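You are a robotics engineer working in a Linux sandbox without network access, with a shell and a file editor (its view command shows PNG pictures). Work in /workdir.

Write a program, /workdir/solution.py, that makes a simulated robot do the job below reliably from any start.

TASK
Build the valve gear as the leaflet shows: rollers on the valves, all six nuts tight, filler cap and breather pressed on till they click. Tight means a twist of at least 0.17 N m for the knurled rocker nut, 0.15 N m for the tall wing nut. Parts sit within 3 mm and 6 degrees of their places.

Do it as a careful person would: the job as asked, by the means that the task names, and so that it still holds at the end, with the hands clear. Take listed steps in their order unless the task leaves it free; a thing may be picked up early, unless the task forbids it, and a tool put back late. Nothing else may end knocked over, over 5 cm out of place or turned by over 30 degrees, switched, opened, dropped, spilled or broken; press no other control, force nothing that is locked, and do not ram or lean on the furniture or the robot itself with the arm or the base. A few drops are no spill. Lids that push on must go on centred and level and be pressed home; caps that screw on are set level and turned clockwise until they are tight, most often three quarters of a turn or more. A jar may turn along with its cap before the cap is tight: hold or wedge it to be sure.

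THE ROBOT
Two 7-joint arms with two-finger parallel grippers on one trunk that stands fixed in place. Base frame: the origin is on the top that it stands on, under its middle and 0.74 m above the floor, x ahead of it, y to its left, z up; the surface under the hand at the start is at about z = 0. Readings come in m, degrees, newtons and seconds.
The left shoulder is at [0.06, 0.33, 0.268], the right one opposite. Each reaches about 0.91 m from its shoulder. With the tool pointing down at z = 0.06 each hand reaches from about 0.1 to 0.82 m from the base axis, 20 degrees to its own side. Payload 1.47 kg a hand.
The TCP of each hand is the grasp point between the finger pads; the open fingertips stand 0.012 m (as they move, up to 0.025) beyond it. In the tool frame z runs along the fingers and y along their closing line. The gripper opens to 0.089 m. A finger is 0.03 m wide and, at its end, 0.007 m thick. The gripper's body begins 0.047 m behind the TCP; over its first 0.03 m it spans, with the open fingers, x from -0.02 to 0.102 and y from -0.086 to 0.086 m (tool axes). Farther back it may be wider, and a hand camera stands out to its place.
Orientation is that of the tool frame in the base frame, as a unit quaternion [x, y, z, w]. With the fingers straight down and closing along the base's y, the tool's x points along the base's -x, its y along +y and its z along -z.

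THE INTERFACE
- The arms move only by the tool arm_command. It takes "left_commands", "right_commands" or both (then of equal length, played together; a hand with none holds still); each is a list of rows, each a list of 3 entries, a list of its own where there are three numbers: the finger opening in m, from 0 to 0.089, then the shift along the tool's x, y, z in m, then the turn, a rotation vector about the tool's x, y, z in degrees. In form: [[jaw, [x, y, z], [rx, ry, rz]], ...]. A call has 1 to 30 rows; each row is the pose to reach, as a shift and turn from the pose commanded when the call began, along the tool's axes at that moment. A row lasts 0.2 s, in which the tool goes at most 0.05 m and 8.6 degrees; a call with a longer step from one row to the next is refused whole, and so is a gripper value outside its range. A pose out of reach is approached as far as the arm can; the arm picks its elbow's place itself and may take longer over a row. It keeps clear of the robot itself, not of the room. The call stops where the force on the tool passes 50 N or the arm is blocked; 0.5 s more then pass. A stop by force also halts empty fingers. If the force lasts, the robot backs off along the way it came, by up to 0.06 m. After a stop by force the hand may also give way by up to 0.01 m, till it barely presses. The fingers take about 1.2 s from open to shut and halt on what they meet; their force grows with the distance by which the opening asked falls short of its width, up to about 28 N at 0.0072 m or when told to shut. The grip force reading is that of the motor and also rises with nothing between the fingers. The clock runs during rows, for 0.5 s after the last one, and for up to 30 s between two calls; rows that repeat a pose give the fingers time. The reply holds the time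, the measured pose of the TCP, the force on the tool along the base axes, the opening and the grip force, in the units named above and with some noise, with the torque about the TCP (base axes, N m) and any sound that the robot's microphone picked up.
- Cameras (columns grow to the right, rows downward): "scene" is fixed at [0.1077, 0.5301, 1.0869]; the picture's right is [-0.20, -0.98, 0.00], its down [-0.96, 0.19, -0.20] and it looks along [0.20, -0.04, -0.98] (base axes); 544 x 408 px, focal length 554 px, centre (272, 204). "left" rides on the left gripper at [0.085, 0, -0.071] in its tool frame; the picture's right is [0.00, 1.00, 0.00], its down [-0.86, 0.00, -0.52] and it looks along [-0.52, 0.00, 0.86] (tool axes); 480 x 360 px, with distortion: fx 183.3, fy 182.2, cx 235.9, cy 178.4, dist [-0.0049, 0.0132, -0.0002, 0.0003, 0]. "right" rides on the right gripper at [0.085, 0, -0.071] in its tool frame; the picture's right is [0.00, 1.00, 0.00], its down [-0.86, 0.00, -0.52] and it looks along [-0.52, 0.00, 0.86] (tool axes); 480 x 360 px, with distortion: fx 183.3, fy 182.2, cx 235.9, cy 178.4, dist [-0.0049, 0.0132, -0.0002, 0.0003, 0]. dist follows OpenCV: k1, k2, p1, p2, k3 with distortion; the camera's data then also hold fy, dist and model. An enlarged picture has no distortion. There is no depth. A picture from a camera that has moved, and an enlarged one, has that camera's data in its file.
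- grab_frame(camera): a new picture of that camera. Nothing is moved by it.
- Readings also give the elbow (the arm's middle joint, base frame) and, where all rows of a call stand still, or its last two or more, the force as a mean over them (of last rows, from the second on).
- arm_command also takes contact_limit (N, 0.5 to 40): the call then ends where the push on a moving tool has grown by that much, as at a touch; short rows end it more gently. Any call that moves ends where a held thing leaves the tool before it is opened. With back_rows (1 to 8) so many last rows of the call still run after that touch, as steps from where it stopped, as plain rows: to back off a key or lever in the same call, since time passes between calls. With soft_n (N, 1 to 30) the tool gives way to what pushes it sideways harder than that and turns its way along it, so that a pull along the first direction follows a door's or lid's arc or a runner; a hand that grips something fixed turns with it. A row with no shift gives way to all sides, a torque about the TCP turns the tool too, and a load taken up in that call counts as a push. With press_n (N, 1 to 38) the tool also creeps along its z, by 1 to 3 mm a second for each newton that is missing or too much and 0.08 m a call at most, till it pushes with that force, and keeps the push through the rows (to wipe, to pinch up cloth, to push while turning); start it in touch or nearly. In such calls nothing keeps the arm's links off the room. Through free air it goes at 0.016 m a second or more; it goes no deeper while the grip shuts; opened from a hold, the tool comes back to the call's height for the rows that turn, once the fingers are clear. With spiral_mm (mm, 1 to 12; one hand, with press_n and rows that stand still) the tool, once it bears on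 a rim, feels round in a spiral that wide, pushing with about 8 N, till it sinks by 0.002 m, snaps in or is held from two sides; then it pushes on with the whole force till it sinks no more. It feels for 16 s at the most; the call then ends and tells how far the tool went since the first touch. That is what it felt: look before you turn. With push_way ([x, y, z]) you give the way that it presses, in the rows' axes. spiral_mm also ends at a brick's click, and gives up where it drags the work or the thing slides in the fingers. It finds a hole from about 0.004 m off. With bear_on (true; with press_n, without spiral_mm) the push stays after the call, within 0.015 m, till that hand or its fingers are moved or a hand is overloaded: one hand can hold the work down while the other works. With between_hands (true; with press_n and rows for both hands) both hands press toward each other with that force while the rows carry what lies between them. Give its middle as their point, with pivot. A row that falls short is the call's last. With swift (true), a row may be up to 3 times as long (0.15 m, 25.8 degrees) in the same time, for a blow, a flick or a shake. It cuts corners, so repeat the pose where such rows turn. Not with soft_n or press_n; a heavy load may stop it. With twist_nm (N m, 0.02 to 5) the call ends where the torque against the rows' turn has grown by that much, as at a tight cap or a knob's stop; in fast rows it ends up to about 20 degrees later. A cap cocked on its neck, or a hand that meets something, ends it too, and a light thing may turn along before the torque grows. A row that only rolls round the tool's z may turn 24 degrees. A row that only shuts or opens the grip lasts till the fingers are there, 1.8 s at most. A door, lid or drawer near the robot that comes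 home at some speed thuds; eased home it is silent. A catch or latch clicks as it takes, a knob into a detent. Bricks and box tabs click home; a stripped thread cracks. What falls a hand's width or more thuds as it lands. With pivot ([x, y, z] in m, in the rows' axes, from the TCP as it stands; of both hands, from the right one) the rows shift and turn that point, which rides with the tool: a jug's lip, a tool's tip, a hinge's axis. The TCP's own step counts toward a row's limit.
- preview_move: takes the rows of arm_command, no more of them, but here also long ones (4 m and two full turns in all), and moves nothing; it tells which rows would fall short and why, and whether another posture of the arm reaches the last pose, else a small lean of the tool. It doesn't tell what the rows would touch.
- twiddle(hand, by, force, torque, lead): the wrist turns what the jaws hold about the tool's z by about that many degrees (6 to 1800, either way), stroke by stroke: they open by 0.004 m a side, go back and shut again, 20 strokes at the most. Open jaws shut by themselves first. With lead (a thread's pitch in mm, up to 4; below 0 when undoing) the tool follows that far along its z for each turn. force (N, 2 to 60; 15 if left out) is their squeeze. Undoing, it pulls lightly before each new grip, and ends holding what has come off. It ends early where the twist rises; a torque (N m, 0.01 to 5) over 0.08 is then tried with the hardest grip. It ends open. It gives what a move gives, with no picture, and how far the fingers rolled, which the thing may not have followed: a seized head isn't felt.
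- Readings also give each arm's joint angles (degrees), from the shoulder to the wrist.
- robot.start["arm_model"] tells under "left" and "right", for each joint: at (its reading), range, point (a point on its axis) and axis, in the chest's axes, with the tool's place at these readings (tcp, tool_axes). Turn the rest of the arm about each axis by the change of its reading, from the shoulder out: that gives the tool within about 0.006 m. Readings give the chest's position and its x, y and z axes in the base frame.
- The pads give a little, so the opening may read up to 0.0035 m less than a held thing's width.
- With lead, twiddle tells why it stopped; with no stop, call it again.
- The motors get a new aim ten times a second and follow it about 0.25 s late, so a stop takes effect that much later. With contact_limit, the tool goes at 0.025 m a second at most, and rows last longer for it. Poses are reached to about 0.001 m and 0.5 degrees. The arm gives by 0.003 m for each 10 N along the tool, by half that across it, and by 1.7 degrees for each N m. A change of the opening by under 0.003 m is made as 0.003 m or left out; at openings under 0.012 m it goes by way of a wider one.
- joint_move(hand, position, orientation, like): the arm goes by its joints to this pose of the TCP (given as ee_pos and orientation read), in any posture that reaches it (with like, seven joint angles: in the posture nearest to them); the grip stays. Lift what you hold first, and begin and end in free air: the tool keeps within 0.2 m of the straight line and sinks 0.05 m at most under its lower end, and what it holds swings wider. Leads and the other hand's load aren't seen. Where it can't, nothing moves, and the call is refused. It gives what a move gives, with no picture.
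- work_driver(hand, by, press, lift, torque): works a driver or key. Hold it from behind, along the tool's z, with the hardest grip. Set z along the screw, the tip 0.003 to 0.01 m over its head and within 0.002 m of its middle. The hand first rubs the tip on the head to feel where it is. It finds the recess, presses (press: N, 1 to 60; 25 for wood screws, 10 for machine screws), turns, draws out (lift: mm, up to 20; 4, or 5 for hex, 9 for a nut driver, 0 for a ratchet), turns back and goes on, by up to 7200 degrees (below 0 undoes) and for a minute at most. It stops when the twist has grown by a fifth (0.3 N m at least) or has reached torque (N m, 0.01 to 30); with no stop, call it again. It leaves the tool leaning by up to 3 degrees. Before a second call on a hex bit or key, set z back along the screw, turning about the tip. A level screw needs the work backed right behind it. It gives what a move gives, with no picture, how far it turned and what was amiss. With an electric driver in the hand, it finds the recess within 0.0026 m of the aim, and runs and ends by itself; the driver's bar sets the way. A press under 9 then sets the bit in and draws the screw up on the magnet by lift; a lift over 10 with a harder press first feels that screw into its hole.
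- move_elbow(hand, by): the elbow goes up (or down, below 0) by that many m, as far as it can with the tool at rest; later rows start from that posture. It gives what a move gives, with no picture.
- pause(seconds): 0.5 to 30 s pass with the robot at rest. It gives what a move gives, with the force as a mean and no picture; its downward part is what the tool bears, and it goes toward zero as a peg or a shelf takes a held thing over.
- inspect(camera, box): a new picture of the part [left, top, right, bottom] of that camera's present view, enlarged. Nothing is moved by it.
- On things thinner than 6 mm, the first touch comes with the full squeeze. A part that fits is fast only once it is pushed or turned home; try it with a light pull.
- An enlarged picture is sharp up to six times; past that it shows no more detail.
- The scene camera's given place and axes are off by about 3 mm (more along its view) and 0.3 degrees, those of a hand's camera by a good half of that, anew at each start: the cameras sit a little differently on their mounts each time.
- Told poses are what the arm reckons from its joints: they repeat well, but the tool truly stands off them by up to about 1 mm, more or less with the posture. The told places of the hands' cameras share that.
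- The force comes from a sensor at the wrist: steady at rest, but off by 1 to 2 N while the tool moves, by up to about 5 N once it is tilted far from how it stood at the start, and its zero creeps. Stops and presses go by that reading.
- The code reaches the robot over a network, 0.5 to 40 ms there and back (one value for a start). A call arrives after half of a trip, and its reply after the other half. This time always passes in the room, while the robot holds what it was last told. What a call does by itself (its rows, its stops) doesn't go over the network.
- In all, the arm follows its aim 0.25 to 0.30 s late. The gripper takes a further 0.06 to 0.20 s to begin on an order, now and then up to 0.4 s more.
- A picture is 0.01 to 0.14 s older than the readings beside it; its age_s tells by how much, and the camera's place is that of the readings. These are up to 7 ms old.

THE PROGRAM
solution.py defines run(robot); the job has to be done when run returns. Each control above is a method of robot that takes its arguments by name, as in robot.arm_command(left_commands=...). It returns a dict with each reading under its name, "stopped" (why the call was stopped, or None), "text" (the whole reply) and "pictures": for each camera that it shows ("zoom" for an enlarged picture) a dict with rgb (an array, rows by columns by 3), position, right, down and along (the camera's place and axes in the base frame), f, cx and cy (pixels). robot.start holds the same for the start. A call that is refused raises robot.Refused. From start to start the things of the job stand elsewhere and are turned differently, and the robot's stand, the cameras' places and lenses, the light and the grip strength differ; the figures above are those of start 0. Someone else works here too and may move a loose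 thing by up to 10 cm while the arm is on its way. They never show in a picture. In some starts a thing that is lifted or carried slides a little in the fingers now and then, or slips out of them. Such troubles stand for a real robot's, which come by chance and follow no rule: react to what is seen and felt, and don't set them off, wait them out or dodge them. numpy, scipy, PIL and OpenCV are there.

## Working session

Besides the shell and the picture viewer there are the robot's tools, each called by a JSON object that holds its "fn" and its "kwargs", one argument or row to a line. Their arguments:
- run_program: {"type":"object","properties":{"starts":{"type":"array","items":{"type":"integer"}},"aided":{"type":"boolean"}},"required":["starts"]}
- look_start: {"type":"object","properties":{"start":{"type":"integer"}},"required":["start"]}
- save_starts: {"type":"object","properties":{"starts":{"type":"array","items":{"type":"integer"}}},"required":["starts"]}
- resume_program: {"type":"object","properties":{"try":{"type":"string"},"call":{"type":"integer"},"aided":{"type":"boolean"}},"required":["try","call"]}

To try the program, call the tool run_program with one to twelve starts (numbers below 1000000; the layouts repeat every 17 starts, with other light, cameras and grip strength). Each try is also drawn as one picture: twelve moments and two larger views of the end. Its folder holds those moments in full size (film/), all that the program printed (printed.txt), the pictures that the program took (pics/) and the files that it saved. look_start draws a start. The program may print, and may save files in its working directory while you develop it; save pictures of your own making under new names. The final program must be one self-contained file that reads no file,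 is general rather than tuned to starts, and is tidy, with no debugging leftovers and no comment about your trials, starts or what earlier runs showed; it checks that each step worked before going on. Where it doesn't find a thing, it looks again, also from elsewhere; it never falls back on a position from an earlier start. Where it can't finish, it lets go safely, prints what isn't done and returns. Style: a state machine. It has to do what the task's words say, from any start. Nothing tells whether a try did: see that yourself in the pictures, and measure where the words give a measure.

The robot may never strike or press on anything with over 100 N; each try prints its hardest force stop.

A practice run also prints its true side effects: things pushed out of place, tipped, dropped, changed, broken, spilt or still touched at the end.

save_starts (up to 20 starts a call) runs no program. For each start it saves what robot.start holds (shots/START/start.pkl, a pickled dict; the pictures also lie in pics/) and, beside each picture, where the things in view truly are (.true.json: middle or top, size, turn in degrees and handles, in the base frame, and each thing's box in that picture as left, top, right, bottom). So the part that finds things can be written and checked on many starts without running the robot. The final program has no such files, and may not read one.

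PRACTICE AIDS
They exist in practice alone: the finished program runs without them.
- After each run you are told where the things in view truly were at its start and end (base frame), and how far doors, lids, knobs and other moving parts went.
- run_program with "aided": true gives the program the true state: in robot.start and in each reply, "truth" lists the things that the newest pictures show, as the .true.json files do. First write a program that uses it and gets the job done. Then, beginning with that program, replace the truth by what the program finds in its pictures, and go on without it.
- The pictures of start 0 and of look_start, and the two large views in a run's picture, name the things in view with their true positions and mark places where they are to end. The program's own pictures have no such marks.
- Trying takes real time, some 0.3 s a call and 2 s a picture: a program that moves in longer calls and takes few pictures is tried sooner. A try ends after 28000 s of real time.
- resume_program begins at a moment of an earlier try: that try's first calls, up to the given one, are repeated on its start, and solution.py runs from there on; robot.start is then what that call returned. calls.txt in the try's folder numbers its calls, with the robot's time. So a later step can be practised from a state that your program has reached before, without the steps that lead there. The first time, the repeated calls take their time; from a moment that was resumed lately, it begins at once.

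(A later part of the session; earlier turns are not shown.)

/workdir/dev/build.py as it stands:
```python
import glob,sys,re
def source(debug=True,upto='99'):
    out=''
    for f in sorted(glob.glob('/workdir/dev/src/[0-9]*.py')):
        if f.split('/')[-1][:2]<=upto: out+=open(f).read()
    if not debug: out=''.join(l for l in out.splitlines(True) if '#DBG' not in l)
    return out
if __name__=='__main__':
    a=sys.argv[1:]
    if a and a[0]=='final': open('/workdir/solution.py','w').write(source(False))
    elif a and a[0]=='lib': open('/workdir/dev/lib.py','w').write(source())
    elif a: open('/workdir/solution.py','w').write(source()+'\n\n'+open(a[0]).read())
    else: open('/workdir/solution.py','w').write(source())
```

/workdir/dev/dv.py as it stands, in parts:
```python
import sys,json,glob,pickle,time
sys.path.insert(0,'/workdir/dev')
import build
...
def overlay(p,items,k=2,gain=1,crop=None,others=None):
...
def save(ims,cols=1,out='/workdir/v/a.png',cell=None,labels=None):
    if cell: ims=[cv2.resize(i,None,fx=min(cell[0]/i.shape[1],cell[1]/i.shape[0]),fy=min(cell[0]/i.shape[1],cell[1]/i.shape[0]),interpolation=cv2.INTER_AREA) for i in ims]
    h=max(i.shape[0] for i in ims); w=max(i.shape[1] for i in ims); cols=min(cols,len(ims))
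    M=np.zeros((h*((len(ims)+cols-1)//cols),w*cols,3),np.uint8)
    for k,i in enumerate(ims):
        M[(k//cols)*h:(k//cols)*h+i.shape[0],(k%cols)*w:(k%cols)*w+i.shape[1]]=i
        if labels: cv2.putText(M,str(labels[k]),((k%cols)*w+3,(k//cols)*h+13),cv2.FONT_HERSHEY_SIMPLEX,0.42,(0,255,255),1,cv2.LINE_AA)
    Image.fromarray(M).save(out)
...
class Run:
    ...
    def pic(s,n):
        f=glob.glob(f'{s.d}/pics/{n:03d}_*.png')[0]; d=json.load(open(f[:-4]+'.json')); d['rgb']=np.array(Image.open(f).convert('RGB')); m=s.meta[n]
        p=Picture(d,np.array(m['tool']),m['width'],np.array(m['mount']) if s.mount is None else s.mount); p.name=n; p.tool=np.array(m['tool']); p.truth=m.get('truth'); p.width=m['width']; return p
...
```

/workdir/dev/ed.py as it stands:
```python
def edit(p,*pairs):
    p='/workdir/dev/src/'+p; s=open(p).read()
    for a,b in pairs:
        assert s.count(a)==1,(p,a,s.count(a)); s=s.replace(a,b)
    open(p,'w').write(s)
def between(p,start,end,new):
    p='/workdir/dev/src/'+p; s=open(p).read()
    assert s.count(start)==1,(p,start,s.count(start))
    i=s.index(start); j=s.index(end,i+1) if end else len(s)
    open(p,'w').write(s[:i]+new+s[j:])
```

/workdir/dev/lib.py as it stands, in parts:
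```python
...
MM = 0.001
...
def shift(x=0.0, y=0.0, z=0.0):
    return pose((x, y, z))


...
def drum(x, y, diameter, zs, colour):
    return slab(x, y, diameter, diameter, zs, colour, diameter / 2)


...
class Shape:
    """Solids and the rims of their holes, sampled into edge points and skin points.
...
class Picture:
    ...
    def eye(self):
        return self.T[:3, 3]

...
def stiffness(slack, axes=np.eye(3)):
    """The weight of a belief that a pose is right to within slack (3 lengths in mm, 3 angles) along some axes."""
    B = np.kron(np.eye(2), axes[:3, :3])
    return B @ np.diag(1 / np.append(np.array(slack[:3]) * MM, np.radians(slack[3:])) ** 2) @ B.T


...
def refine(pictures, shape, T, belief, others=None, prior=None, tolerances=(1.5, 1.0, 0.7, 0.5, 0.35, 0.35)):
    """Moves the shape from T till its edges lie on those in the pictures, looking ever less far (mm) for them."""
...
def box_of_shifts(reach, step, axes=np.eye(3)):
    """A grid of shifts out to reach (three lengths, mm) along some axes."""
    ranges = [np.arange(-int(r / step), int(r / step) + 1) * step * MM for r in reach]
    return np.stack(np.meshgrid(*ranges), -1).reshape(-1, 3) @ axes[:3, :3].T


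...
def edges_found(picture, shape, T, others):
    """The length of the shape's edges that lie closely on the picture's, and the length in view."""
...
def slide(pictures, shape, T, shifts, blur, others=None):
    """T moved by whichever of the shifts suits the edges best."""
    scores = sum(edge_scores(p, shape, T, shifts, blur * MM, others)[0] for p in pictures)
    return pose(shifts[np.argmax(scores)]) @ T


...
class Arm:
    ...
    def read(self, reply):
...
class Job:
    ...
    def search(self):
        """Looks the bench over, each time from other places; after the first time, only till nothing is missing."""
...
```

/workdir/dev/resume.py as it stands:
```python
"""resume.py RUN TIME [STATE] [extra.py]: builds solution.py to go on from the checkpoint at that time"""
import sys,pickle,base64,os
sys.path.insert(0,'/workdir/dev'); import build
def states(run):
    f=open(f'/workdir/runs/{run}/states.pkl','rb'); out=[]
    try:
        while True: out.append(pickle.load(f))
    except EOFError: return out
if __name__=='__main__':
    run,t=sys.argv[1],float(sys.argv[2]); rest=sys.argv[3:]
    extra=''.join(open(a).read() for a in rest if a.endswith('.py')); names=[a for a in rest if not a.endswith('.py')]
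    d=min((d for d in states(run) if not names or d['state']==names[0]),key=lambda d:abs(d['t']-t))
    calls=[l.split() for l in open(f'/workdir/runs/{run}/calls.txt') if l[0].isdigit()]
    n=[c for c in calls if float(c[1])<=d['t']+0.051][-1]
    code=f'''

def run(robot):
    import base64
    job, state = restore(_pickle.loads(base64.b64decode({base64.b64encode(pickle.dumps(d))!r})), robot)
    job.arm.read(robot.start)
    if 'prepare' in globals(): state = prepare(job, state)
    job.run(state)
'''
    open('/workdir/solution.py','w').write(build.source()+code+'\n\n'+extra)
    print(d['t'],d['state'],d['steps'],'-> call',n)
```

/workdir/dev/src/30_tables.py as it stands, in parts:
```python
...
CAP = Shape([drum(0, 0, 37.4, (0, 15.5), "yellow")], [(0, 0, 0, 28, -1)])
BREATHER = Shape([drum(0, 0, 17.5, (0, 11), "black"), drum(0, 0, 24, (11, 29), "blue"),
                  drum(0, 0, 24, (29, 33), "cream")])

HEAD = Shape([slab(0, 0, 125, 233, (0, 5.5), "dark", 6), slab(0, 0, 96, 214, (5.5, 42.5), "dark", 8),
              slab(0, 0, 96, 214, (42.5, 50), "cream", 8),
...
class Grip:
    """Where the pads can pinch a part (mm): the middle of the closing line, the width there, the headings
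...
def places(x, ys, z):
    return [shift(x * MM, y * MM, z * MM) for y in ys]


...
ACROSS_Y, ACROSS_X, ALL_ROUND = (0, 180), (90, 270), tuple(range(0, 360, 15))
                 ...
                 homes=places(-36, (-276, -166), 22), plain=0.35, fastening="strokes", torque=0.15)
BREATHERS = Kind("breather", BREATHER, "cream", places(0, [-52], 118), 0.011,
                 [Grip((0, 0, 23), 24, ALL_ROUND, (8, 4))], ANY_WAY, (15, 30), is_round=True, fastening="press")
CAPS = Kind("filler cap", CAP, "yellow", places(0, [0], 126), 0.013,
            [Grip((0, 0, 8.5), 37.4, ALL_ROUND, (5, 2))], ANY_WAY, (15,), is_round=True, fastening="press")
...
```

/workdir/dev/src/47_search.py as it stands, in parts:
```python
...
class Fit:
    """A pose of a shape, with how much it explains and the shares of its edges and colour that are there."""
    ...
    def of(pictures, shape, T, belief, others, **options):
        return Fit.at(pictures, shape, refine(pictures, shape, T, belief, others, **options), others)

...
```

```bash
cd /workdir && for s in 38 43 45 42; do echo == $s; grep -B4 -m1 ^refused runs/020_start$s/trace.txt | cut -c1-200;  grep -m3 ^refused runs/020_start$s/trace.txt | tail -2 | cut -c1-200; grep ^refused runs/020_start$s/trace.txt | sed 's/.*refused: //' | sort | uniq -c; grep -B1 -m1 TROUBLE runs/020_start$s/log.txt | cut -c1-220; done; awk '$1>=172 && $1<=193' runs/020_start34/trace.txt | cut -c1-150
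```

```text
== 38
373.7 546 l n10 {'contact_limit': 12} (229.9,230.3,78.7) yaw 133.0 tilt 0.4v w0.0377 F[-0.5, 0.4, 0.3] T[-0.05, -0.08, 0.01] q[-26, -12, 49, 154, -164, -35, -38] 
374.6 547 l n2  (229.7,230.2,104.3) yaw 132.8 tilt 0.4v w0.0377 F[-0.9, 0.5, 0.2] T[-0.08, -0.13, -0.01] q[-23, -18, 44, 153, -162, -41, -41] 
376.2 549 l n4  (229.9,230.4,200.2) yaw 133.0 tilt 0.4v w0.0377 F[-0.2, 0.3, -0.2] T[-0.04, -0.04, 0.0] q[-21, -30, 35, 145, -161, -62, -46] 
377.7 551 l n0 joint_move [ -15.  -37.   21.  148. -129.  -28.  -47.] (398.0,171.9,270.5) yaw 165.3 tilt 47.5v w0.0377 F[-0.4, 0.5, 0.1] T[-0.03, 0.01, -0.03] q[-14, -37, 20, 148, -130, -28, -46] 
refused [ -6. -50.  -3. 153. -73.  29. -50.] (448.7,446.8,416.3) yaw -68.9 tilt 69.0v joint_move was refused: it found no way there; nothing moved
refused [ -6. -51.  -5. 154. -68.  34. -50.] (433.3,469.6,405.2) yaw -64.9 tilt 65.2v joint_move was refused: it found no way there; nothing moved
refused [ -5. -52.  -7. 154. -64.  39. -50.] (416.2,488.7,390.5) yaw -61.4 tilt 60.7v joint_move was refused: it found no way there; nothing moved
    219 it found no way there; nothing moved
  swing (229.7,230.2,104.3) yaw 132.8 tilt 0.4v [ -23.  -18.   44.  153. -162.  -41.  -41.] -> (240.8,442.5,221.0) yaw -44.8 tilt 0.3v [  1. -62. -25. 159. -22.  82. -53.] 31
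TROUBLE FIT the joints find no way there
== 43
241.4 365 l n10 {'contact_limit': 12} (99.9,447.3,68.4) yaw 127.8 tilt 5.6v w0.025 F[0.0, -0.4, -0.6] T[0.06, 0.0, 0.0] q[-10, -21, -40, 166, 154, -39, -78] 
242.4 366 l n2  (99.7,447.2,94.0) yaw 127.8 tilt 5.6v w0.025 F[0.2, -0.4, -0.3] T[0.05, 0.02, 0.0] q[-13, -28, -36, 165, 155, -46, -78] 
244.5 370 l n4  (104.6,449.5,199.9) yaw 127.7 tilt 5.5v w0.025 F[0.0, -0.5, -0.4] T[0.07, 0.01, 0.0] q[-15, -40, -28, 154, 160, -70, -80] 
246.2 373 l n0 joint_move [-23. -43. -19. 155. 112. -27. -81.] (221.1,669.2,281.6) yaw 103.8 tilt 53.3v w0.025 F[0.4, 0.0, -0.4] T[0.01, 0.0, 0.06] q[-20, -44, -21, 155, 111, -29, -80] 
refused [-35. -46.  -7. 156.  43.  34. -85.] (387.6,541.4,336.8) yaw -24.6 tilt 51.2v joint_move was refused: it found no way there; nothing moved
refused [-35. -47.  -6. 156.  38.  39. -85.] (381.5,527.1,321.4) yaw -28.8 tilt 46.1v joint_move was refused: it found no way there; nothing moved
refused [-34. -46.  -8. 156.  48.  30. -84.] (389.9,557.3,350.4) yaw -19.4 tilt 55.8v joint_move was refused: it found no way there; nothing moved
    212 it found no way there; nothing moved
  swing (99.7,447.2,94.0) yaw 127.8 tilt 5.6v [-13. -28. -36. 165. 155. -46. -78.] -> (240.4,490.2,224.6) yaw -44.6 tilt 0.4v [-42. -49.  -0. 156.   0.  72. -87.] 31
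TROUBLE FIT the joints find no way there
== 45
154.3 254 l n2  (400.6,167.7,147.8) yaw 89.8 tilt 0.3v w0.0279 F[-0.2, -0.4, -2.5] T[0.08, -0.02, -0.02] q[24, -11, 1, 143, 0, 48, 115] 
155.7 257 l n3  (400.3,167.3,199.7) yaw 89.8 tilt 0.3v w0.0279 F[0.0, -0.6, -2.7] T[0.1, 0.0, -0.01] q[24, -16, 2, 138, 0, 58, 115] 
157.3 259 l n0 joint_move [ 29. -28.  -5. 128.  32.  33.  80.] (498.9,102.5,470.0) yaw 64.3 tilt 54.1v w0.0279 F[0.1, -0.3, -2.0] T[0.09, 0.06, 0.02] q[27, -28, -4, 128, 33, 34, 79] 
158.2 260 l n0 joint_move [ 30. -32.  -8. 125.  43.  25.  68.] (509.1,128.7,559.4) yaw 57.7 tilt 69.6v w0.0279 F[-0.1, -0.4, -2.6] T[0.08, 0.04, 0.05] q[29, -32, -7, 125, 44, 26, 68] 
refused [ 40. -41. -22. 127. 113. -28. -10.] (501.7,397.8,498.4) yaw 97.8 tilt 74.6v joint_move was refused: it found no way there; nothing moved
refused [ 40. -40. -23. 129. 118. -33. -15.] (489.6,400.0,456.9) yaw 101.4 tilt 67.8v joint_move was refused: it found no way there; nothing moved
refused [ 41. -40. -24. 131. 124. -37. -21.] (473.0,399.2,414.8) yaw 103.8 tilt 60.5v joint_move was refused: it found no way there; nothing moved
    136 it found no way there; nothing moved
  swing (400.6,167.7,147.8) yaw 89.8 tilt 0.3v [ 24. -11.   1. 143.   0.  48. 115.] -> (239.6,342.3,212.9) yaw 89.8 tilt 0.2v [ 46. -34. -32. 146. 161. -66. -63.] 31
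TROUBLE FIT the joints find no way there
== 42
84.9 144 l n2  (245.6,717.3,256.0) yaw -136.3 tilt 11.9v w0.0297 F[-0.5, 0.1, -0.9] T[-0.04, -0.04, 0.02] q[-58, 0, -4, 110, -4, 80, 162] 
89.7 150 l n17  (493.9,188.9,253.4) yaw 133.9 tilt 12.2v w0.0297 F[-0.7, 0.0, -0.7] T[0.01, -0.08, -0.01] q[-21, 7, 44, 105, -10, 81, 160] 
92.8 157 l n0 joint_move [ -9. -17.  45.  91.  -4.  88. 155.] (406.1,58.9,484.5) yaw 119.0 tilt 20.6v w0.0297 F[-0.5, 0.7, 0.4] T[-0.11, -0.05, -0.04] q[-10, -17, 45, 91, -4, 88, 155] 
94.9 158 l n0 joint_move [  2. -40.  46.  81.   2.  95. 151.] (174.8,-22.0,616.1) yaw 96.1 tilt 42.1v w0.0297 F[-0.7, 0.7, 1.0] T[-0.08, 0.02, -0.05] q[1, -41, 46, 81, 3, 95, 150] 
refused [ 17. -64.  48.  76.   9. 103. 146.] (-108.0,8.0,602.0) yaw 71.0 tilt 58.0v joint_move was refused: it found no way there; nothing moved
refused [ 19. -68.  48.  76.  10. 105. 145.] (-146.4,25.1,583.7) yaw 67.6 tilt 59.5v joint_move was refused: it found no way there; nothing moved
refused [ 14. -59.  48.  76.   8. 102. 147.] (-62.4,-6.7,616.7) yaw 75.0 tilt 56.0v joint_move was refused: it found no way there; nothing moved
      3 it found no way there; nothing moved
174.5 253 l n11 {'contact_limit': 5} (65.6,657.9,38.8) yaw -126.5 tilt 5.2v w0.0356 F[0.3, 0.0, -0.4] T[-0.02, 0.04, 0.0] q[-86, -3, -2, 158, -12, 25,
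175.9 254 l n2  (64.6,658.4,39.4) yaw -126.5 tilt 5.0v w0.0249 F[0.3, -0.1, 1.1] T[-0.06, 0.0, 0.0] q[-86, -3, -2, 158, -12, 25, 156] 
178.4 256 l n10 {'contact_limit': 12} (65.2,658.1,69.1) yaw -126.5 tilt 5.2v w0.0249 F[0.2, -0.2, -0.6] T[0.0, 0.03, -0.01] q[-85, -9, -2, 157, -10, 3
179.4 257 l n2  (65.1,657.5,94.4) yaw -126.5 tilt 5.2v w0.0244 F[0.5, 0.1, -0.7] T[-0.03, 0.06, 0.0] q[-85, -14, -2, 156, -9, 38, 154] 
182.4 261 l n11  (289.1,440.1,225.4) yaw 180.0 tilt 0.4v w0.0244 F[-0.1, 0.1, -0.6] T[-0.03, -0.01, -0.01] q[-46, -47, 16, 154, 12, 72, 142] 
183.3 261 l n2  (288.8,440.4,226.3) yaw -179.9 tilt 0.4v w0.0244 F[0.0, 0.0, -0.6] T[-0.03, -0.01, -0.01] q[-46, -47, 16, 154, 12, 73, 142] 
187.1 265 l n16 {'contact_limit': 4} (290.1,440.6,170.9) yaw -179.9 tilt 0.4v w0.0279 F[0.0, -0.2, -0.4] T[0.01, -0.01, 0.0] q[-45, -43, 19, 161, 14, 
188.2 266 l n2  (290.2,440.3,169.9) yaw -179.9 tilt 0.5v w0.0279 F[0.3, -0.1, -0.6] T[-0.01, 0.03, 0.0] q[-45, -44, 19, 162, 14, 61, 142] 
190.2 268 l n12 {'contact_limit': 6} (290.2,440.5,163.3) yaw -179.9 tilt 0.4v w0.0279 F[-0.7, -0.1, 0.2] T[-0.01, 0.03, 0.0] q[-45, -43, 19, 162, 15, 
192.9 274 l n2 {'press_n': 8, 'spiral_mm': 3, 'push_way': [-0.003993944084782813, -0.006003915945176768, 0.9999740003639951]} (289.9,439.6,155.4) yaw 
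```

```bash
cd /workdir && cat > /tmp/a.py <<'E'
from dv import *
ims=[];lab=[]
for s in (34,35,37):
    r=Run(f'020_start{s}')
    for l in r.log:
        if l.startswith('views breather'):
            print(s,l)
            for n in eval('['+l.split('[')[2]): ims.append(r.pic(n).rgb); lab.append(f'{s} {n}')
save(ims,4,cell=(320,240),labels=lab)
E
./py /tmp/a.py
```

```text
34 views breather [0.0657, 0.6551, 0.0205] [70, 72, 75, 77]
35 views breather [0.3546, 0.2854, 0.0362] [78, 80, 83, 85]
35 views breather [0.3575, 0.3019, 0.019] [87, 90, 92, 95]
37 views breather [0.2784, 0.3619, 0.0203] [71, 73, 78, 80]
```

View /workdir/v/a.png

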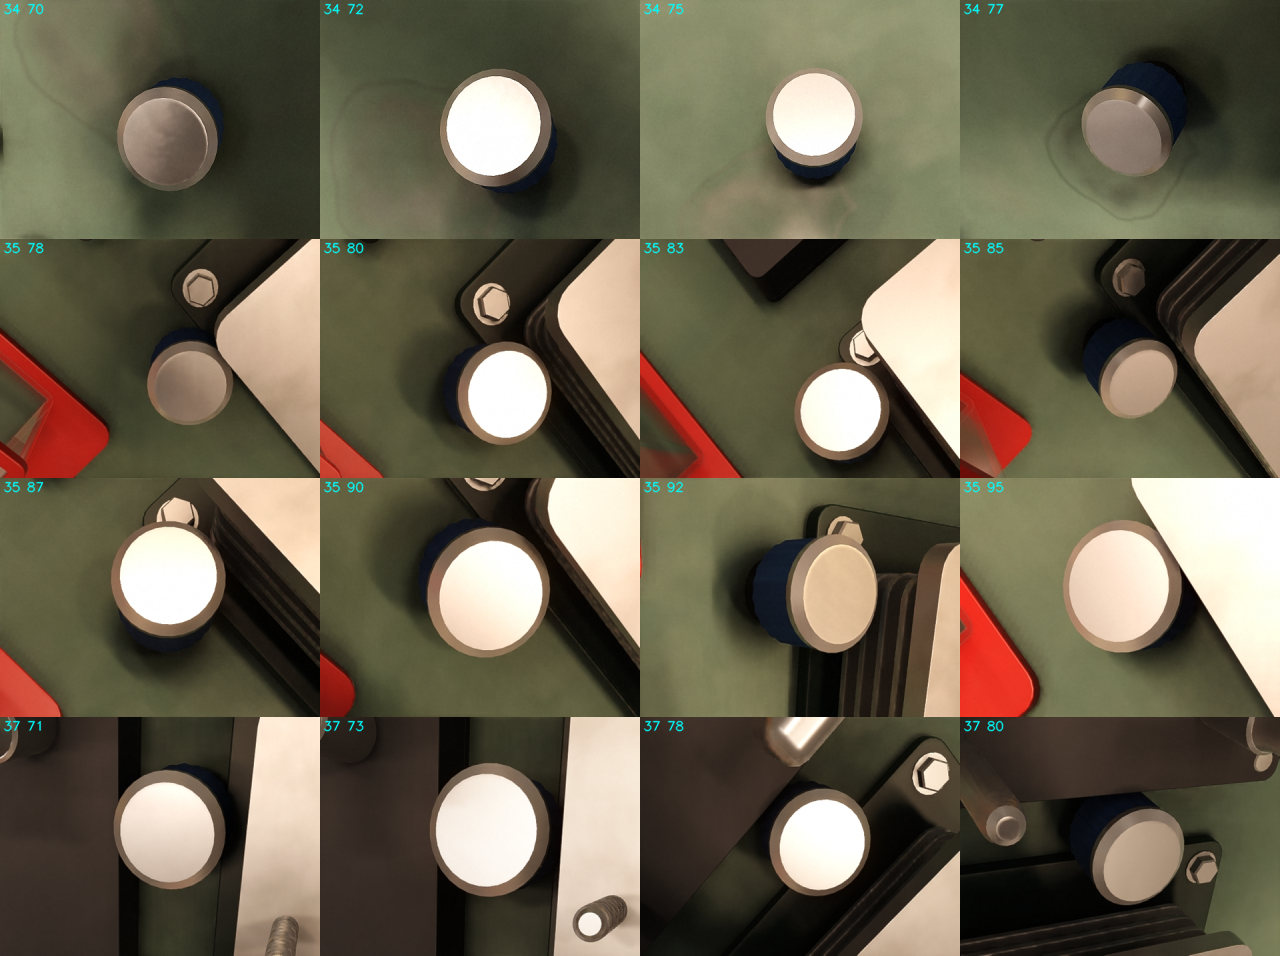

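```bash
cd /workdir && for s in 35 36 39 40 41 42; do echo $s $(awk '{for(i=1;i<=NF;i++) if($i ~ /^w0\./) print $i}' runs/020_start$s/trace.txt | tail -42 | head -24| uniq | tr '\n' ' '); done; cat > /tmp/a.py <<'E'
from dv import *
ims=[];lab=[]
for s in (34,36):
    r=Run(f'020_start{s}')
    i=[k for k,l in enumerate(r.log) if 'PICK 2' in l][-1]
    for l in r.log[i:]:
        if l.startswith(('  hold','  check')):
            n=int(l.split()[1]); ims.append(r.pic(n).rgb); lab.append(f'{s} {n} {l.split()[0]} {r.meta[n]["width"]}')
save(ims,3,cell=(420,315),labels=lab)
E
./py /tmp/a.py
```

```text
35 w0.0252 w0.0368 w0.0396 w0.0356 w0.0244 w0.028 w0.0316 w0.0396
36 w0.0396 w0.0356 w0.0244 w0.0279 w0.0276 w0.032 w0.04
39 w0.0348 w0.0397 w0.0357 w0.0249 w0.0281 w0.0275 w0.0328 w0.0397
40 w0.0356 w0.0396 w0.0356 w0.0248 w0.028 w0.0284 w0.0328 w0.04
41 w0.0397 w0.0357 w0.0256 w0.0252 w0.0283 w0.0279 w0.0336
42 w0.038 w0.0407 w0.0361 w0.0253 w0.0281 w0.0276 w0.0329 w0.0396
```

View /workdir/v/a.png

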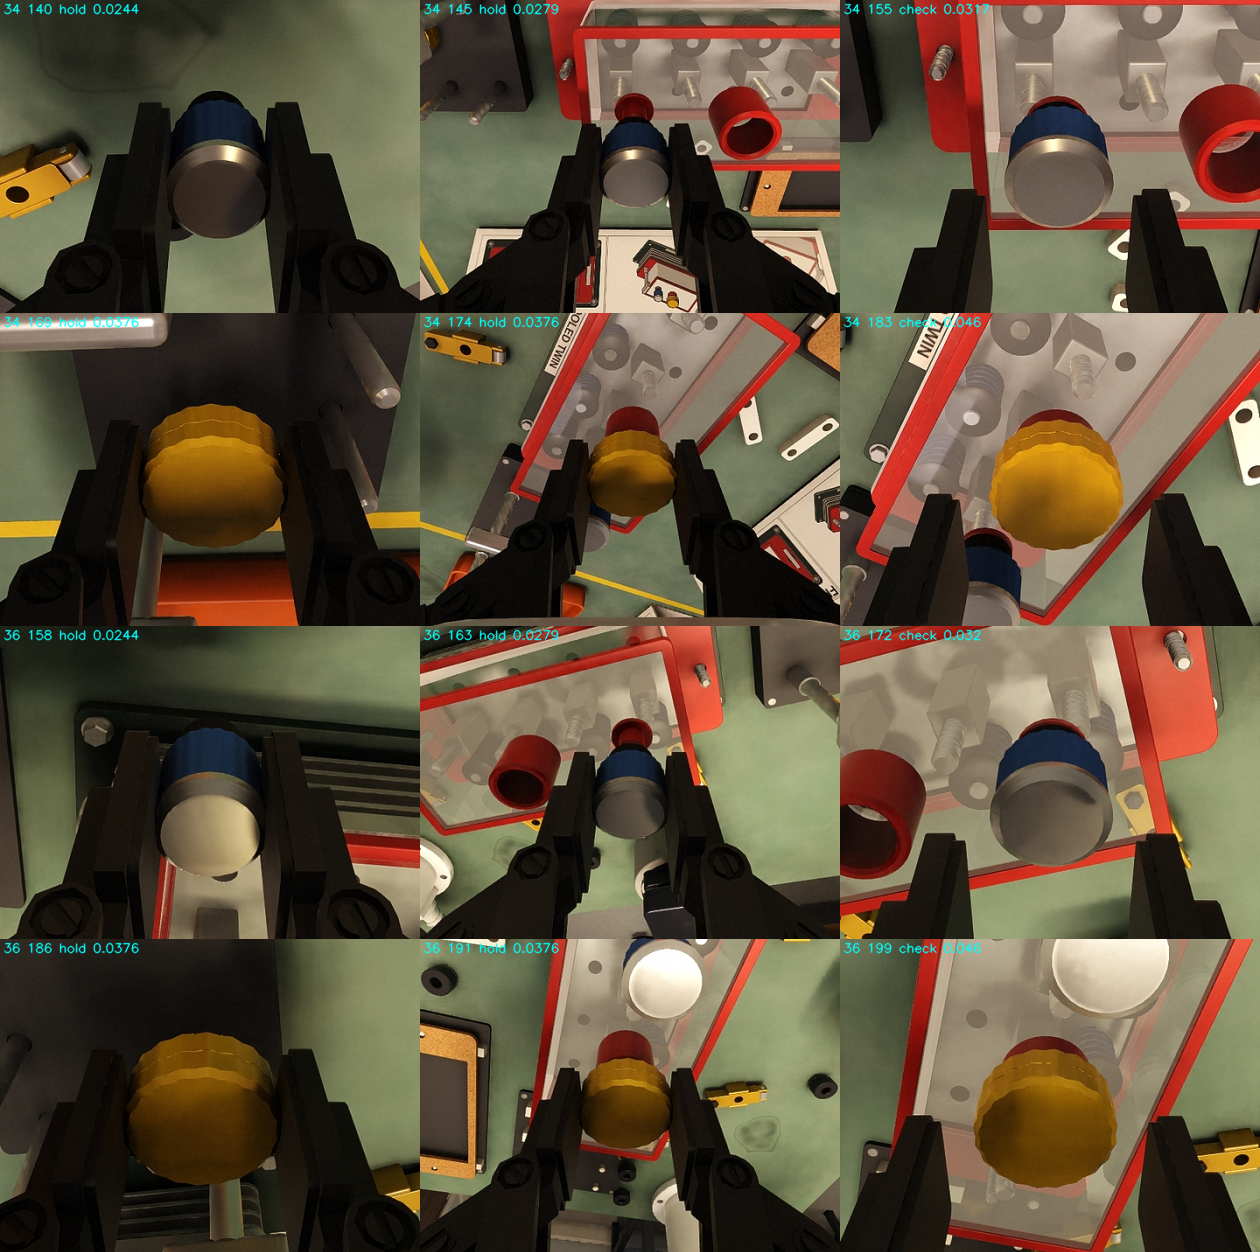

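```bash
cd /workdir && cat > /tmp/a.py <<'E'
from dv import *
import resume
sets=[]
for s in (34,36,39,40,41,42,43,44):
    r=Run(f'020_start{s}')
    for l in r.log:
        if l.startswith('views breather'):
            c=np.array(eval('['+l.split('[')[1])); pics=[r.pic(n) for n in eval('['+l.split('[')[2])]
            T=slide(pics,BREATHER,shift(c[0],c[1],0),box_of_shifts((12,12,0),1.5),1.2)
            f=Fit.of(pics,BREATHER,T,stiffness((5,5,.3,.1,.1,.1)),None); print(s,c,f)
            if f.edges>0.5: sets.append([pics,f.T])
def make(p): return Shape([drum(0,0,p[0],(0,p[4]),'black'),drum(0,0,p[1],(p[4],p[5]),'blue'),drum(0,0,p[2],(p[5],p[6]),'steel'),drum(0,0,p[3],(p[6],p[7]),'steel')])
p=np.array([17.5,24,25,19.5,9,27,30,33.])
def score(p):
    sh=make(p); return sum(edges_found(q,sh,T,None)[0]-0.25*edges_found(q,sh,T,None)[1] for pics,T in sets for q in pics)/MM
for it,st in enumerate((1,1,0.5,0.5,0.25)):
    sh=make(p)
    for x in sets: x[1]=refine(x[0],sh,x[1],stiffness((5,5,.5,.1,.1,.1)),prior=shift(*x[1][:2,3],0))
    for i in range(8):
        c=[p+st*k*np.eye(8)[i] for k in (-2,-1,0,1,2)]; c=[q for q in c if (np.diff(q[4:])>0.3).all()]; p=max(c,key=score)
    print(p,score(p),[round(T[2,3]/MM,1) for _,T in sets])
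sh=make(p)
save([overlay(q,[(sh,T)],k=1,crop=25,gain=1.5) for pics,T in sets[:3] for q in pics],4,cell=(300,300))
E
./py /tmp/a.py
```

```text
34 [0.0657 0.6551 0.0205] <(64.6,657.9,-1.2) yaw 0.0 tilt 0.1 m421 e0.63 t0.95>
36 [0.3183 0.1156 0.0211] <(318.1,111.8,-0.6) yaw 0.0 tilt 0.0 m409 e0.61 t0.95>
36 [0.3872 0.0779 0.0177] <(385.9,82.0,-0.1) yaw 0.0 tilt 0.0 m-162 e0.25 t0.22>
39 [0.1997 0.1087 0.0221] <(203.5,107.7,-0.4) yaw -0.0 tilt 0.1 m318 e0.50 t0.84>
40 [0.4038 0.3675 0.0192] <(402.4,372.0,-0.6) yaw 0.0 tilt 0.0 m371 e0.52 t0.95>
40 [0.3708 0.4849 0.0171] <(367.7,477.5,0.0) yaw -0.0 tilt 0.0 m-155 e0.24 t0.23>
40 [0.3451 0.587  0.0233] <(343.2,594.1,0.0) yaw 0.0 tilt 0.0 m-49 e0.17 t0.48>
41 [0.0945 0.541  0.017 ] <(95.2,540.4,-0.8) yaw 0.0 tilt 0.0 m416 e0.62 t0.94>
42 [0.2468 0.427  0.0205] <(248.5,424.8,-1.7) yaw 0.0 tilt 0.0 m397 e0.53 t0.94>
42 [0.0321 0.0228 0.0121] <(20.2,14.0,-0.5) yaw 0.0 tilt 0.0 m-135 e0.25 t0.20>
43 [0.0983 0.4472 0.0154] <(99.6,447.8,-1.4) yaw 0.0 tilt 0.1 m417 e0.57 t0.94>
44 [0.3591 0.5466 0.0176] <(359.8,546.6,-0.8) yaw 0.0 tilt 0.0 m395 e0.57 t0.91>
[18.5 26.  27.  21.5  8.  27.  30.  35. ] 880.846975145695 [np.float64(-0.4), np.float64(0.2), np.float64(-0.1), np.float64(-0.2), np.float64(-0.7), np.float64(-0.8), np.float64(-0.6)]
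[17.5 26.  28.  22.5  9.  28.  32.  34. ] 1575.8431255293121 [np.float64(-1.8), np.float64(0.5), np.float64(-0.8), np.float64(-1.4), np.float64(-2.0), np.float64(-0.2), np.float64(-0.1)]
[18.  26.5 28.5 23.5  9.5 29.  31.5 33. ] 2570.739975329045 [np.float64(-1.2), np.float64(-0.7), np.float64(-1.0), np.float64(-1.2), np.float64(-2.0), np.float64(-1.4), np.float64(-0.7)]
[18.  26.5 28.5 24.  10.5 28.5 31.5 33. ] 2678.9307293710513 [np.float64(-1.3), np.float64(-0.7), np.float64(-0.5), np.float64(-1.1), np.float64(-1.8), np.float64(-1.7), np.float64(-0.9)]
[18.25 27.   28.75 23.75 11.   28.75 31.25 33.  ] 2799.151483186523 [np.float64(-1.2), np.float64(-0.6), np.float64(-0.3), np.float64(-1.0), np.float64(-1.8), np.float64(-1.6), np.float64(-0.8)]
```

View /workdir/v/a.png

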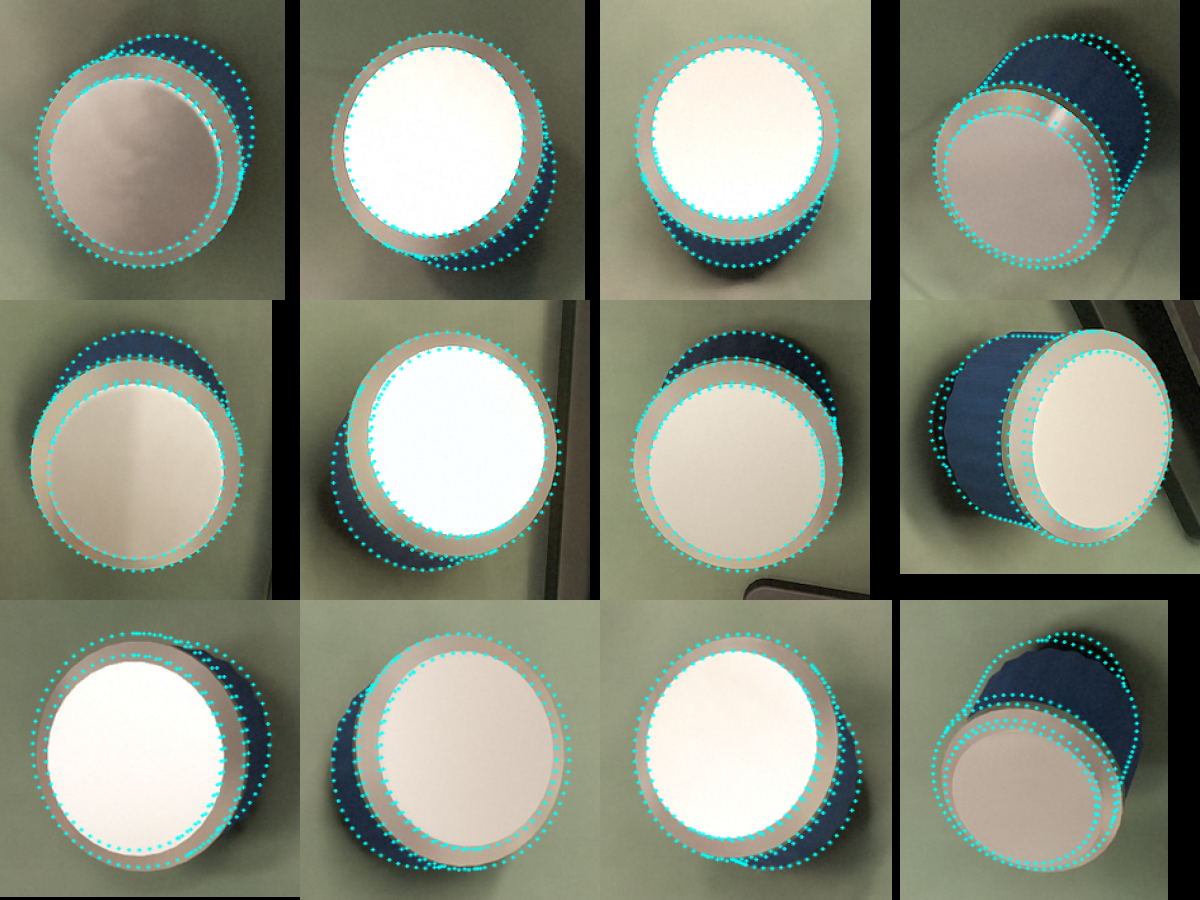

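```bash
cd /workdir && cat > /tmp/b.py <<'E'
exec(open('/tmp/a.py').read().split('p=np.array([17.5')[0])
p=np.array([18,26,28.2,23.3,11,28,30.2,32.])
items=[[q,T] for pics,T in sets for q in pics]
def score(p):
    sh=make(p); return sum(e-0.25*l for q,T in items for e,l in [edges_found(q,sh,T,None)])/MM
for it,st in enumerate((1,0.5,0.5,0.25,0.25)):
    sh=make(p)
    for x in items: x[1]=refine([x[0]],sh,x[1],stiffness((2,2,.1,.1,.1,.1)),prior=shift(*x[1][:2,3],0))
    for i in range(8):
        c=[p+st*k*np.eye(8)[i] for k in (-3,-2,-1,0,1,2,3)]; c=[q for q in c if (np.diff(q[4:])>0.3).all()]; p=max(c,key=score)
    print(p,score(p))
sh=make(p)
ims=[overlay(q,[(sh,T)],k=1,crop=25,gain=1.5) for q,T in items[3::4][:4]]
r=Run('020_start36')
for n in (158,163,172):
    q=r.pic(n); T=shift(*q.tool[:2,3],q.tool[2,3]-0.0392 if n<170 else 0.114)
    T=slide([q],sh,T,box_of_shifts((3,3,3),0.5),0.7); f=Fit.of([q],sh,T,stiffness((1,1,1,.3,.3,.3)),None); print(n,f,(q.tool-f.T)[:3,3]/MM)
    ims.append(overlay(q,[(sh,f.T)],k=2,crop=25,gain=1.5))
save(ims,4,cell=(300,380))
E
./py /tmp/b.py | tail -8
```

```text
[19.  27.  28.2 23.3 11.  28.  31.2 33. ] 3002.0101904898347
[18.5 27.  28.7 23.8 11.5 28.5 31.2 32.5] 3239.5966344090966
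[18.5 27.  28.7 23.8 11.5 28.5 31.2 32.5] 3273.1434117158947
[18.25 27.25 28.45 23.8  12.   28.25 31.2  32.5 ] 3319.905340791126
[18.25 27.25 28.45 23.8  12.   28.25 31.2  32.5 ] 3320.3083558923104
158 <(316.5,111.6,52.9) yaw 0.0 tilt 0.1 m138 e0.51 t0.96> [ 1.7511  0.0966 41.4669]
163 <(239.4,-9.6,130.4) yaw -0.0 tilt 0.5 m173 e0.60 t0.95> [ 0.9463 -0.282  40.3056]
172 <(240.0,-10.0,114.4) yaw -0.0 tilt 0.0 m187 e0.73 t0.96> [ 0.123   0.0467 80.6427]
```

View /workdir/v/a.png

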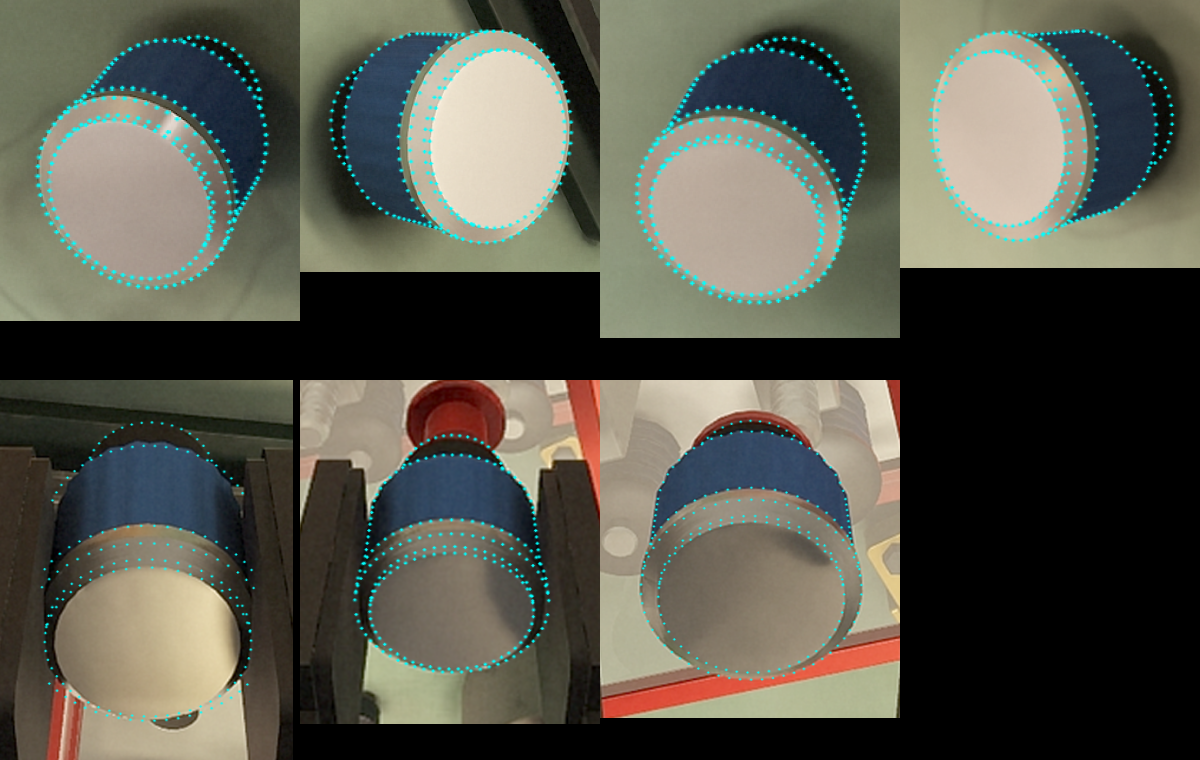

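```bash
cd /workdir && for s in 34 35 36 39 40 41 42; do grep "  check" runs/020_start$s/log.txt | tail -1; grep -e "press_n': [123]" runs/020_start$s/trace.txt | awk '{printf "%s%s ", $7, ($NF=="snap"?"*":"")}'; echo; done; for s in 34 35 36 37 38 39 40 41 42 43 44 45; do echo $s $(grep -c recognised runs/020_start$s/log.txt) $(grep -e SEARCH -e IDENT runs/020_start$s/log.txt | awk '{printf "%s ", substr($3,1,1)}') $(grep -m1 CHOOSE runs/020_start$s/log.txt | cut -d' ' -f1,2); grep known runs/020_start$s/log.txt | head -1 | cut -c8- | sed 's/\[//g;s/\]//g;s/, /,/g'; done
```

```text
  check 183 <(291.5,492.1,125.6) yaw -0.5 tilt 7.5 m183 e0.61 t0.95> [ 1.  -0.4  3.6] [-6.4 -3.8 -0.6]
(291.4,440.3,154.7) (291.3,440.4,153.7)* (293.8,440.3,145.3) (290.9,492.8,154.1)* (291.0,492.9,148.1) (291.2,493.2,136.9) 
  check 222 <(290.8,391.7,125.1) yaw 17.3 tilt 7.4 m177 e0.58 t0.94> [ 0.4 -0.8  3.2] [-6.4 -3.7  2.6]
(291.3,340.2,153.4)* (291.4,340.3,153.3) (293.3,340.8,147.9) (290.2,393.1,153.5)* (290.4,393.0,144.4) (290.4,393.2,136.3) 
  check 199 <(239.5,43.3,126.1) yaw -1.7 tilt 7.3 m170 e0.55 t0.94> [-0.4  0.9  3.9] [ 7.1  1.7 -1.9]
(240.6,-10.3,154.4)* (240.6,-10.4,154.4) (241.5,-10.6,150.3) (240.3,41.2,155.1)* (241.1,38.2,146.1) (241.2,36.8,136.7) 
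  check 180 <(291.2,193.3,123.9) yaw 44.6 tilt 6.3 m168 e0.54 t0.93> [0.5 1.4 1.9] [ 6.3 -0.9 -0.1]
(291.2,139.5,155.3) (291.1,139.6,154.5)* (290.7,138.3,144.5) (291.3,191.0,154.2)* (291.4,189.9,145.2) (291.2,189.5,137.1) 
  check 220 <(291.9,392.8,125.2) yaw 58.9 tilt 7.1 m170 e0.56 t0.93> [-0.   1.6  3.5] [ 7.1  1.6 -1.2]
(292.6,338.4,154.6)* (292.7,338.4,154.5) (293.5,337.3,147.9) (292.0,390.9,155.0)* (292.1,390.8,144.4) (292.2,390.8,136.8) 
  check 189 <(290.4,392.2,125.1) yaw 62.3 tilt 7.0 m182 e0.62 t0.94> [0.9 0.1 3.1] [-4.1 -5.7  2.4]
(291.0,341.5,154.9) (290.9,341.3,153.3)* (293.4,342.4,143.9) (290.3,393.1,156.9)* (291.1,392.7,152.8) (292.1,392.0,138.2) 
  check 261 <(290.2,291.9,125.7) yaw 0.2 tilt 0.4 m176 e0.67 t0.89> [0.1 0.2 3.5] [-0.4  0.2  0.2]
(291.0,238.9,152.9) (291.1,238.9,152.8) (292.4,236.8,141.0) (290.6,292.2,158.3) (291.8,291.0,146.0) (291.9,290.9,136.6) 
34 22 S I 120 cpu28
cover 450,330,47 1.23; asket 452,681,8 1.60; guide 303,709,55 1.17; d nut 123,713,11 1.58; ocker 160,661,10 1.52; ather 66,655,21 1.49; d nut 164,588,8 1.65; ocker 148,519,10 1.60; ocker 168,435,10 1.53; d nut 270,677,16 1.39; d nut 273,730,17 1.35; r cap 279,275,28 1.69; ocker 347,757,16 1.53; guide 420,495,5 1.92; guide 486,507,6 1.97; d nut 237,380,9 1.18;
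35 25 S I 136 cpu38
cover 449,201,47 1.24; asket 423,613,11 1.38; d nut 184,396,8 1.45; guide 386,435,7 1.42; d nut 417,346,17 1.35; d nut 166,307,8 1.48; ather 355,285,36 1.22; r cap 257,183,27 1.45; ocker 296,717,10 1.45; ocker 274,642,13 1.44; d nut 54,603,8 1.63; ocker 117,476,11 1.55; d nut 399,652,13 0.76; guide 135,242,8 1.91; d nut 236,283,9 0.74; guide 336,610,48 1.36; ather 358,302,19 1.34; ocker 146,717,10 1.59; d nut 492,514,13 0.72; guide 339,581,56 1.58;
36 25 S I 123 cpu34
cover 354,-115,48 1.39; asket 403,226,11 1.63; d nut 389,61,25 1.27; ocker 99,132,10 1.18; d nut 18,100,7 1.19; guide 365,34,5 1.39; ocker 129,-33,10 1.34; r cap 206,-175,29 1.64; guide 475,-233,5 1.91; ocker 277,357,10 1.44; d nut 168,335,8 1.46; d nut 176,277,12 1.57; ocker 171,225,14 1.44; ather 318,116,21 1.45; guide 273,315,23 1.20; d nut 269,258,32 0.85; ocker -2,-275,47 0.78; ather 387,78,18 1.54; d nut 22,-40,9 1.00;
37 20 S I 127 cpu32
cover 430,337,45 1.29; asket 448,682,8 1.58; ocker 281,741,13 1.35; ocker 126,668,10 1.52; ocker 341,619,12 1.25; d nut 75,567,8 1.66; d nut 172,512,8 1.51; guide 379,499,6 1.61; ather 278,362,20 1.41; r cap 255,270,29 1.69; guide 261,853,17 0.61; ocker 157,763,10 1.39; d nut 402,815,8 1.63; d nut 369,551,8 1.45; guide 473,515,6 1.94; guide 320,681,75 1.58;
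38 54 S I I S I S I S I S I S I 156 cpu45
cover 412,253,44 1.33; d nut 130,399,11 1.34; ather 320,356,64 1.70; r cap 231,230,30 0.96; asket 392,575,11 1.50; ocker 192,761,10 1.47; d nut 330,725,12 1.41; ocker 113,695,11 1.64; d nut 49,591,8 1.62; ocker 69,502,10 1.50; d nut 354,699,13 0.90; guide 275,724,11 0.80; guide 294,649,60 1.22; guide 294,615,64 1.56; guide 438,420,6 1.46; ocker 411,417,12 1.54; guide 359,441,5 1.79; ather 320,384,47 1.38; d nut 226,804,47 0.94; d nut 229,665,67 1.18; ather 263,647,15 0.72;
39 19 S I 121 cpu25
cover 440,36,48 1.15; asket 452,378,10 1.39; ocker 224,222,11 1.38; ocker 116,235,10 1.43; ather 200,109,22 1.49; ocker 89,122,10 1.62; ocker 328,435,16 1.64; d nut 151,486,11 1.51; guide 374,242,9 1.61; d nut 183,379,9 1.37; d nut 276,385,8 1.80; guide 461,205,6 1.53; d nut 368,181,11 1.38; r cap 275,-33,29 1.66; ather 36,49,15 0.69; d nut 444,366,24 1.10;
40 32 S I I I I I 176 cpu63
cover 433,174,45 1.22; asket 455,576,8 1.53; ather 404,368,19 1.36; guide 191,300,6 1.74; r cap 264,169,29 1.67; ocker 159,691,10 1.40; ocker 352,696,13 1.46; ocker 269,532,11 1.46; ather 340,528,17 1.18; ather 371,485,17 1.23; d nut 271,586,11 1.54; guide 326,670,19 1.08; d nut 281,625,32 0.61; d nut 143,627,9 1.66; d nut 323,540,21 1.12; ocker 138,527,11 1.53; guide 342,605,46 1.05; guide 493,418,6 1.96; ather 345,587,23 1.36;
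41 21 S I I 140 cpu37
cover 409,200,46 1.27; asket 452,577,8 1.52; d nut 162,364,8 1.26; ocker 453,350,10 1.41; r cap 278,164,38 0.92; d nut 153,643,8 1.53; ocker 274,596,16 1.53; ocker 364,572,12 1.47; d nut 244,662,13 1.37; ather 94,541,17 1.94; d nut 175,524,8 1.60; guide 142,459,7 1.86; guide 337,610,47 1.51; guide 339,566,61 1.42; ocker 461,424,10 1.66; guide 383,421,6 1.94; d nut 343,634,48 0.69; ocker 301,90,14 0.88;
42 24 S I 189 cpu33
cover 451,96,48 1.36; asket 451,478,13 1.59; ocker 370,624,11 1.45; d nut 164,623,11 1.60; d nut 362,555,14 1.36; d nut 130,504,8 1.46; ocker 326,494,22 1.46; ocker 308,424,12 1.42; ather 247,427,21 1.48; d nut 72,419,11 1.51; guide 154,261,6 1.85; r cap 258,64,19 1.46; d nut 324,550,26 0.73; guide 367,344,7 1.92; ocker 184,345,10 1.63; ather 32,23,12 1.25; d nut 236,47,19 0.90; d nut 352,319,25 0.60; d nut 195,241,45 1.36;
43 26 S I I I I I I 188 cpu65
cover 385,327,43 1.30; asket 397,731,11 1.58; guide 401,517,5 1.70; ocker 326,490,10 1.45; guide 477,438,9 1.62; r cap 219,317,23 1.43; guide 476,527,17 0.94; d nut 148,864,8 1.49; ocker 229,805,13 1.50; d nut 269,668,10 1.51; ocker 53,762,10 1.40; ather 42,593,17 1.44; ather 93,570,17 1.29; ocker 160,558,10 1.52; guide 325,618,5 1.90; ather 101,444,20 1.34; guide 290,770,66 1.58; guide 289,802,57 1.07;
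44 22 S I 117 cpu22
cover 430,387,43 1.14; asket 452,683,10 1.35; d nut 215,681,9 1.46; d nut 84,667,9 1.59; d nut 285,629,9 1.36; ocker 201,581,10 1.37; guide 117,574,5 1.89; guide 137,466,7 1.84; r cap 256,272,30 1.51; ocker 368,833,10 1.42; d nut 254,826,9 1.61; ocker 285,742,17 1.36; ocker 115,781,10 1.65; d nut 281,782,28 0.69; ather 359,547,18 1.72; d nut 236,381,9 1.19; d nut 416,643,19 0.66;
45 25 S I 131 cpu37
cover 401,166,44 1.36; asket 399,528,9 1.64; ocker 387,664,11 1.46; d nut 134,646,9 1.70; d nut 322,526,9 1.39; ocker 105,525,11 1.51; ocker 299,473,10 1.41; d nut 84,462,11 1.30; ocker 162,419,10 1.45; r cap 208,127,19 1.53; guide 285,565,33 0.98; guide 289,518,47 1.12; guide 398,360,6 1.86; ather 316,366,20 1.54; guide 316,292,6 1.94; d nut 319,625,27 1.06; d nut 500,586,8 1.66; d nut 316,587,21 1.06; d nut 315,549,19 1.08;
```

```bash
cd /workdir && cat > /tmp/e.py <<'E'
import sys; sys.path.insert(0,'/workdir/dev')
from ed import *
between('30_tables.py','BREATHER = Shape','HEAD = Shape','''BREATHER = Shape([drum(0, 0, 18.2, (0, 12), "black"), drum(0, 0, 27, (12, 28.4), "blue"),
                  drum(0, 0, 28.4, (28.4, 30.4), "steel"), drum(0, 0, 23.8, (32, 32.5), "steel")])

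''')
edit('30_tables.py',('places(0, [-52], 118), 0.011,\n                 [Grip((0, 0, 23), 24, ALL_ROUND, (8, 4))]','places(0, [-52], 118.4), 0.011,\n                 [Grip((0, 0, 23), 28, ALL_ROUND, (8, 4))]'),
('places(0, [0], 126), 0.013','places(0, [0], 129.4), 0.01'))
E
python3 /tmp/e.py; cat > /tmp/a.py <<'E'
from dv import *
import re
ims=[];lab=[]
for s,pat in ((34,'guide <(30'),(34,'nut <(23'),(35,'guide <(33'),(38,'breather <(3[12]'),(38,'cap <(2'),(40,'breather <(34'),(41,'cap <(2'),(42,'breather <(3[0-9].[0-9],'),(42,'nut <(19'),(43,'guide <(47'),(45,'nut <(31'),(36,'guide <(27')):
    r=Run(f'020_start{s}')
    for l in r.log:
        if 'recognised' in l and re.search(pat.replace('(','\\('),l):
            n=eval(l[l.index('['):l.index(']')+1])[0]; ims.append(r.pic(n).rgb); lab.append(f'{s} {n} '+l.split(']')[1][4:44]); break
save(ims,4,cell=(320,240),labels=lab)
E
./py /tmp/a.py
```

```text
(no output)
```

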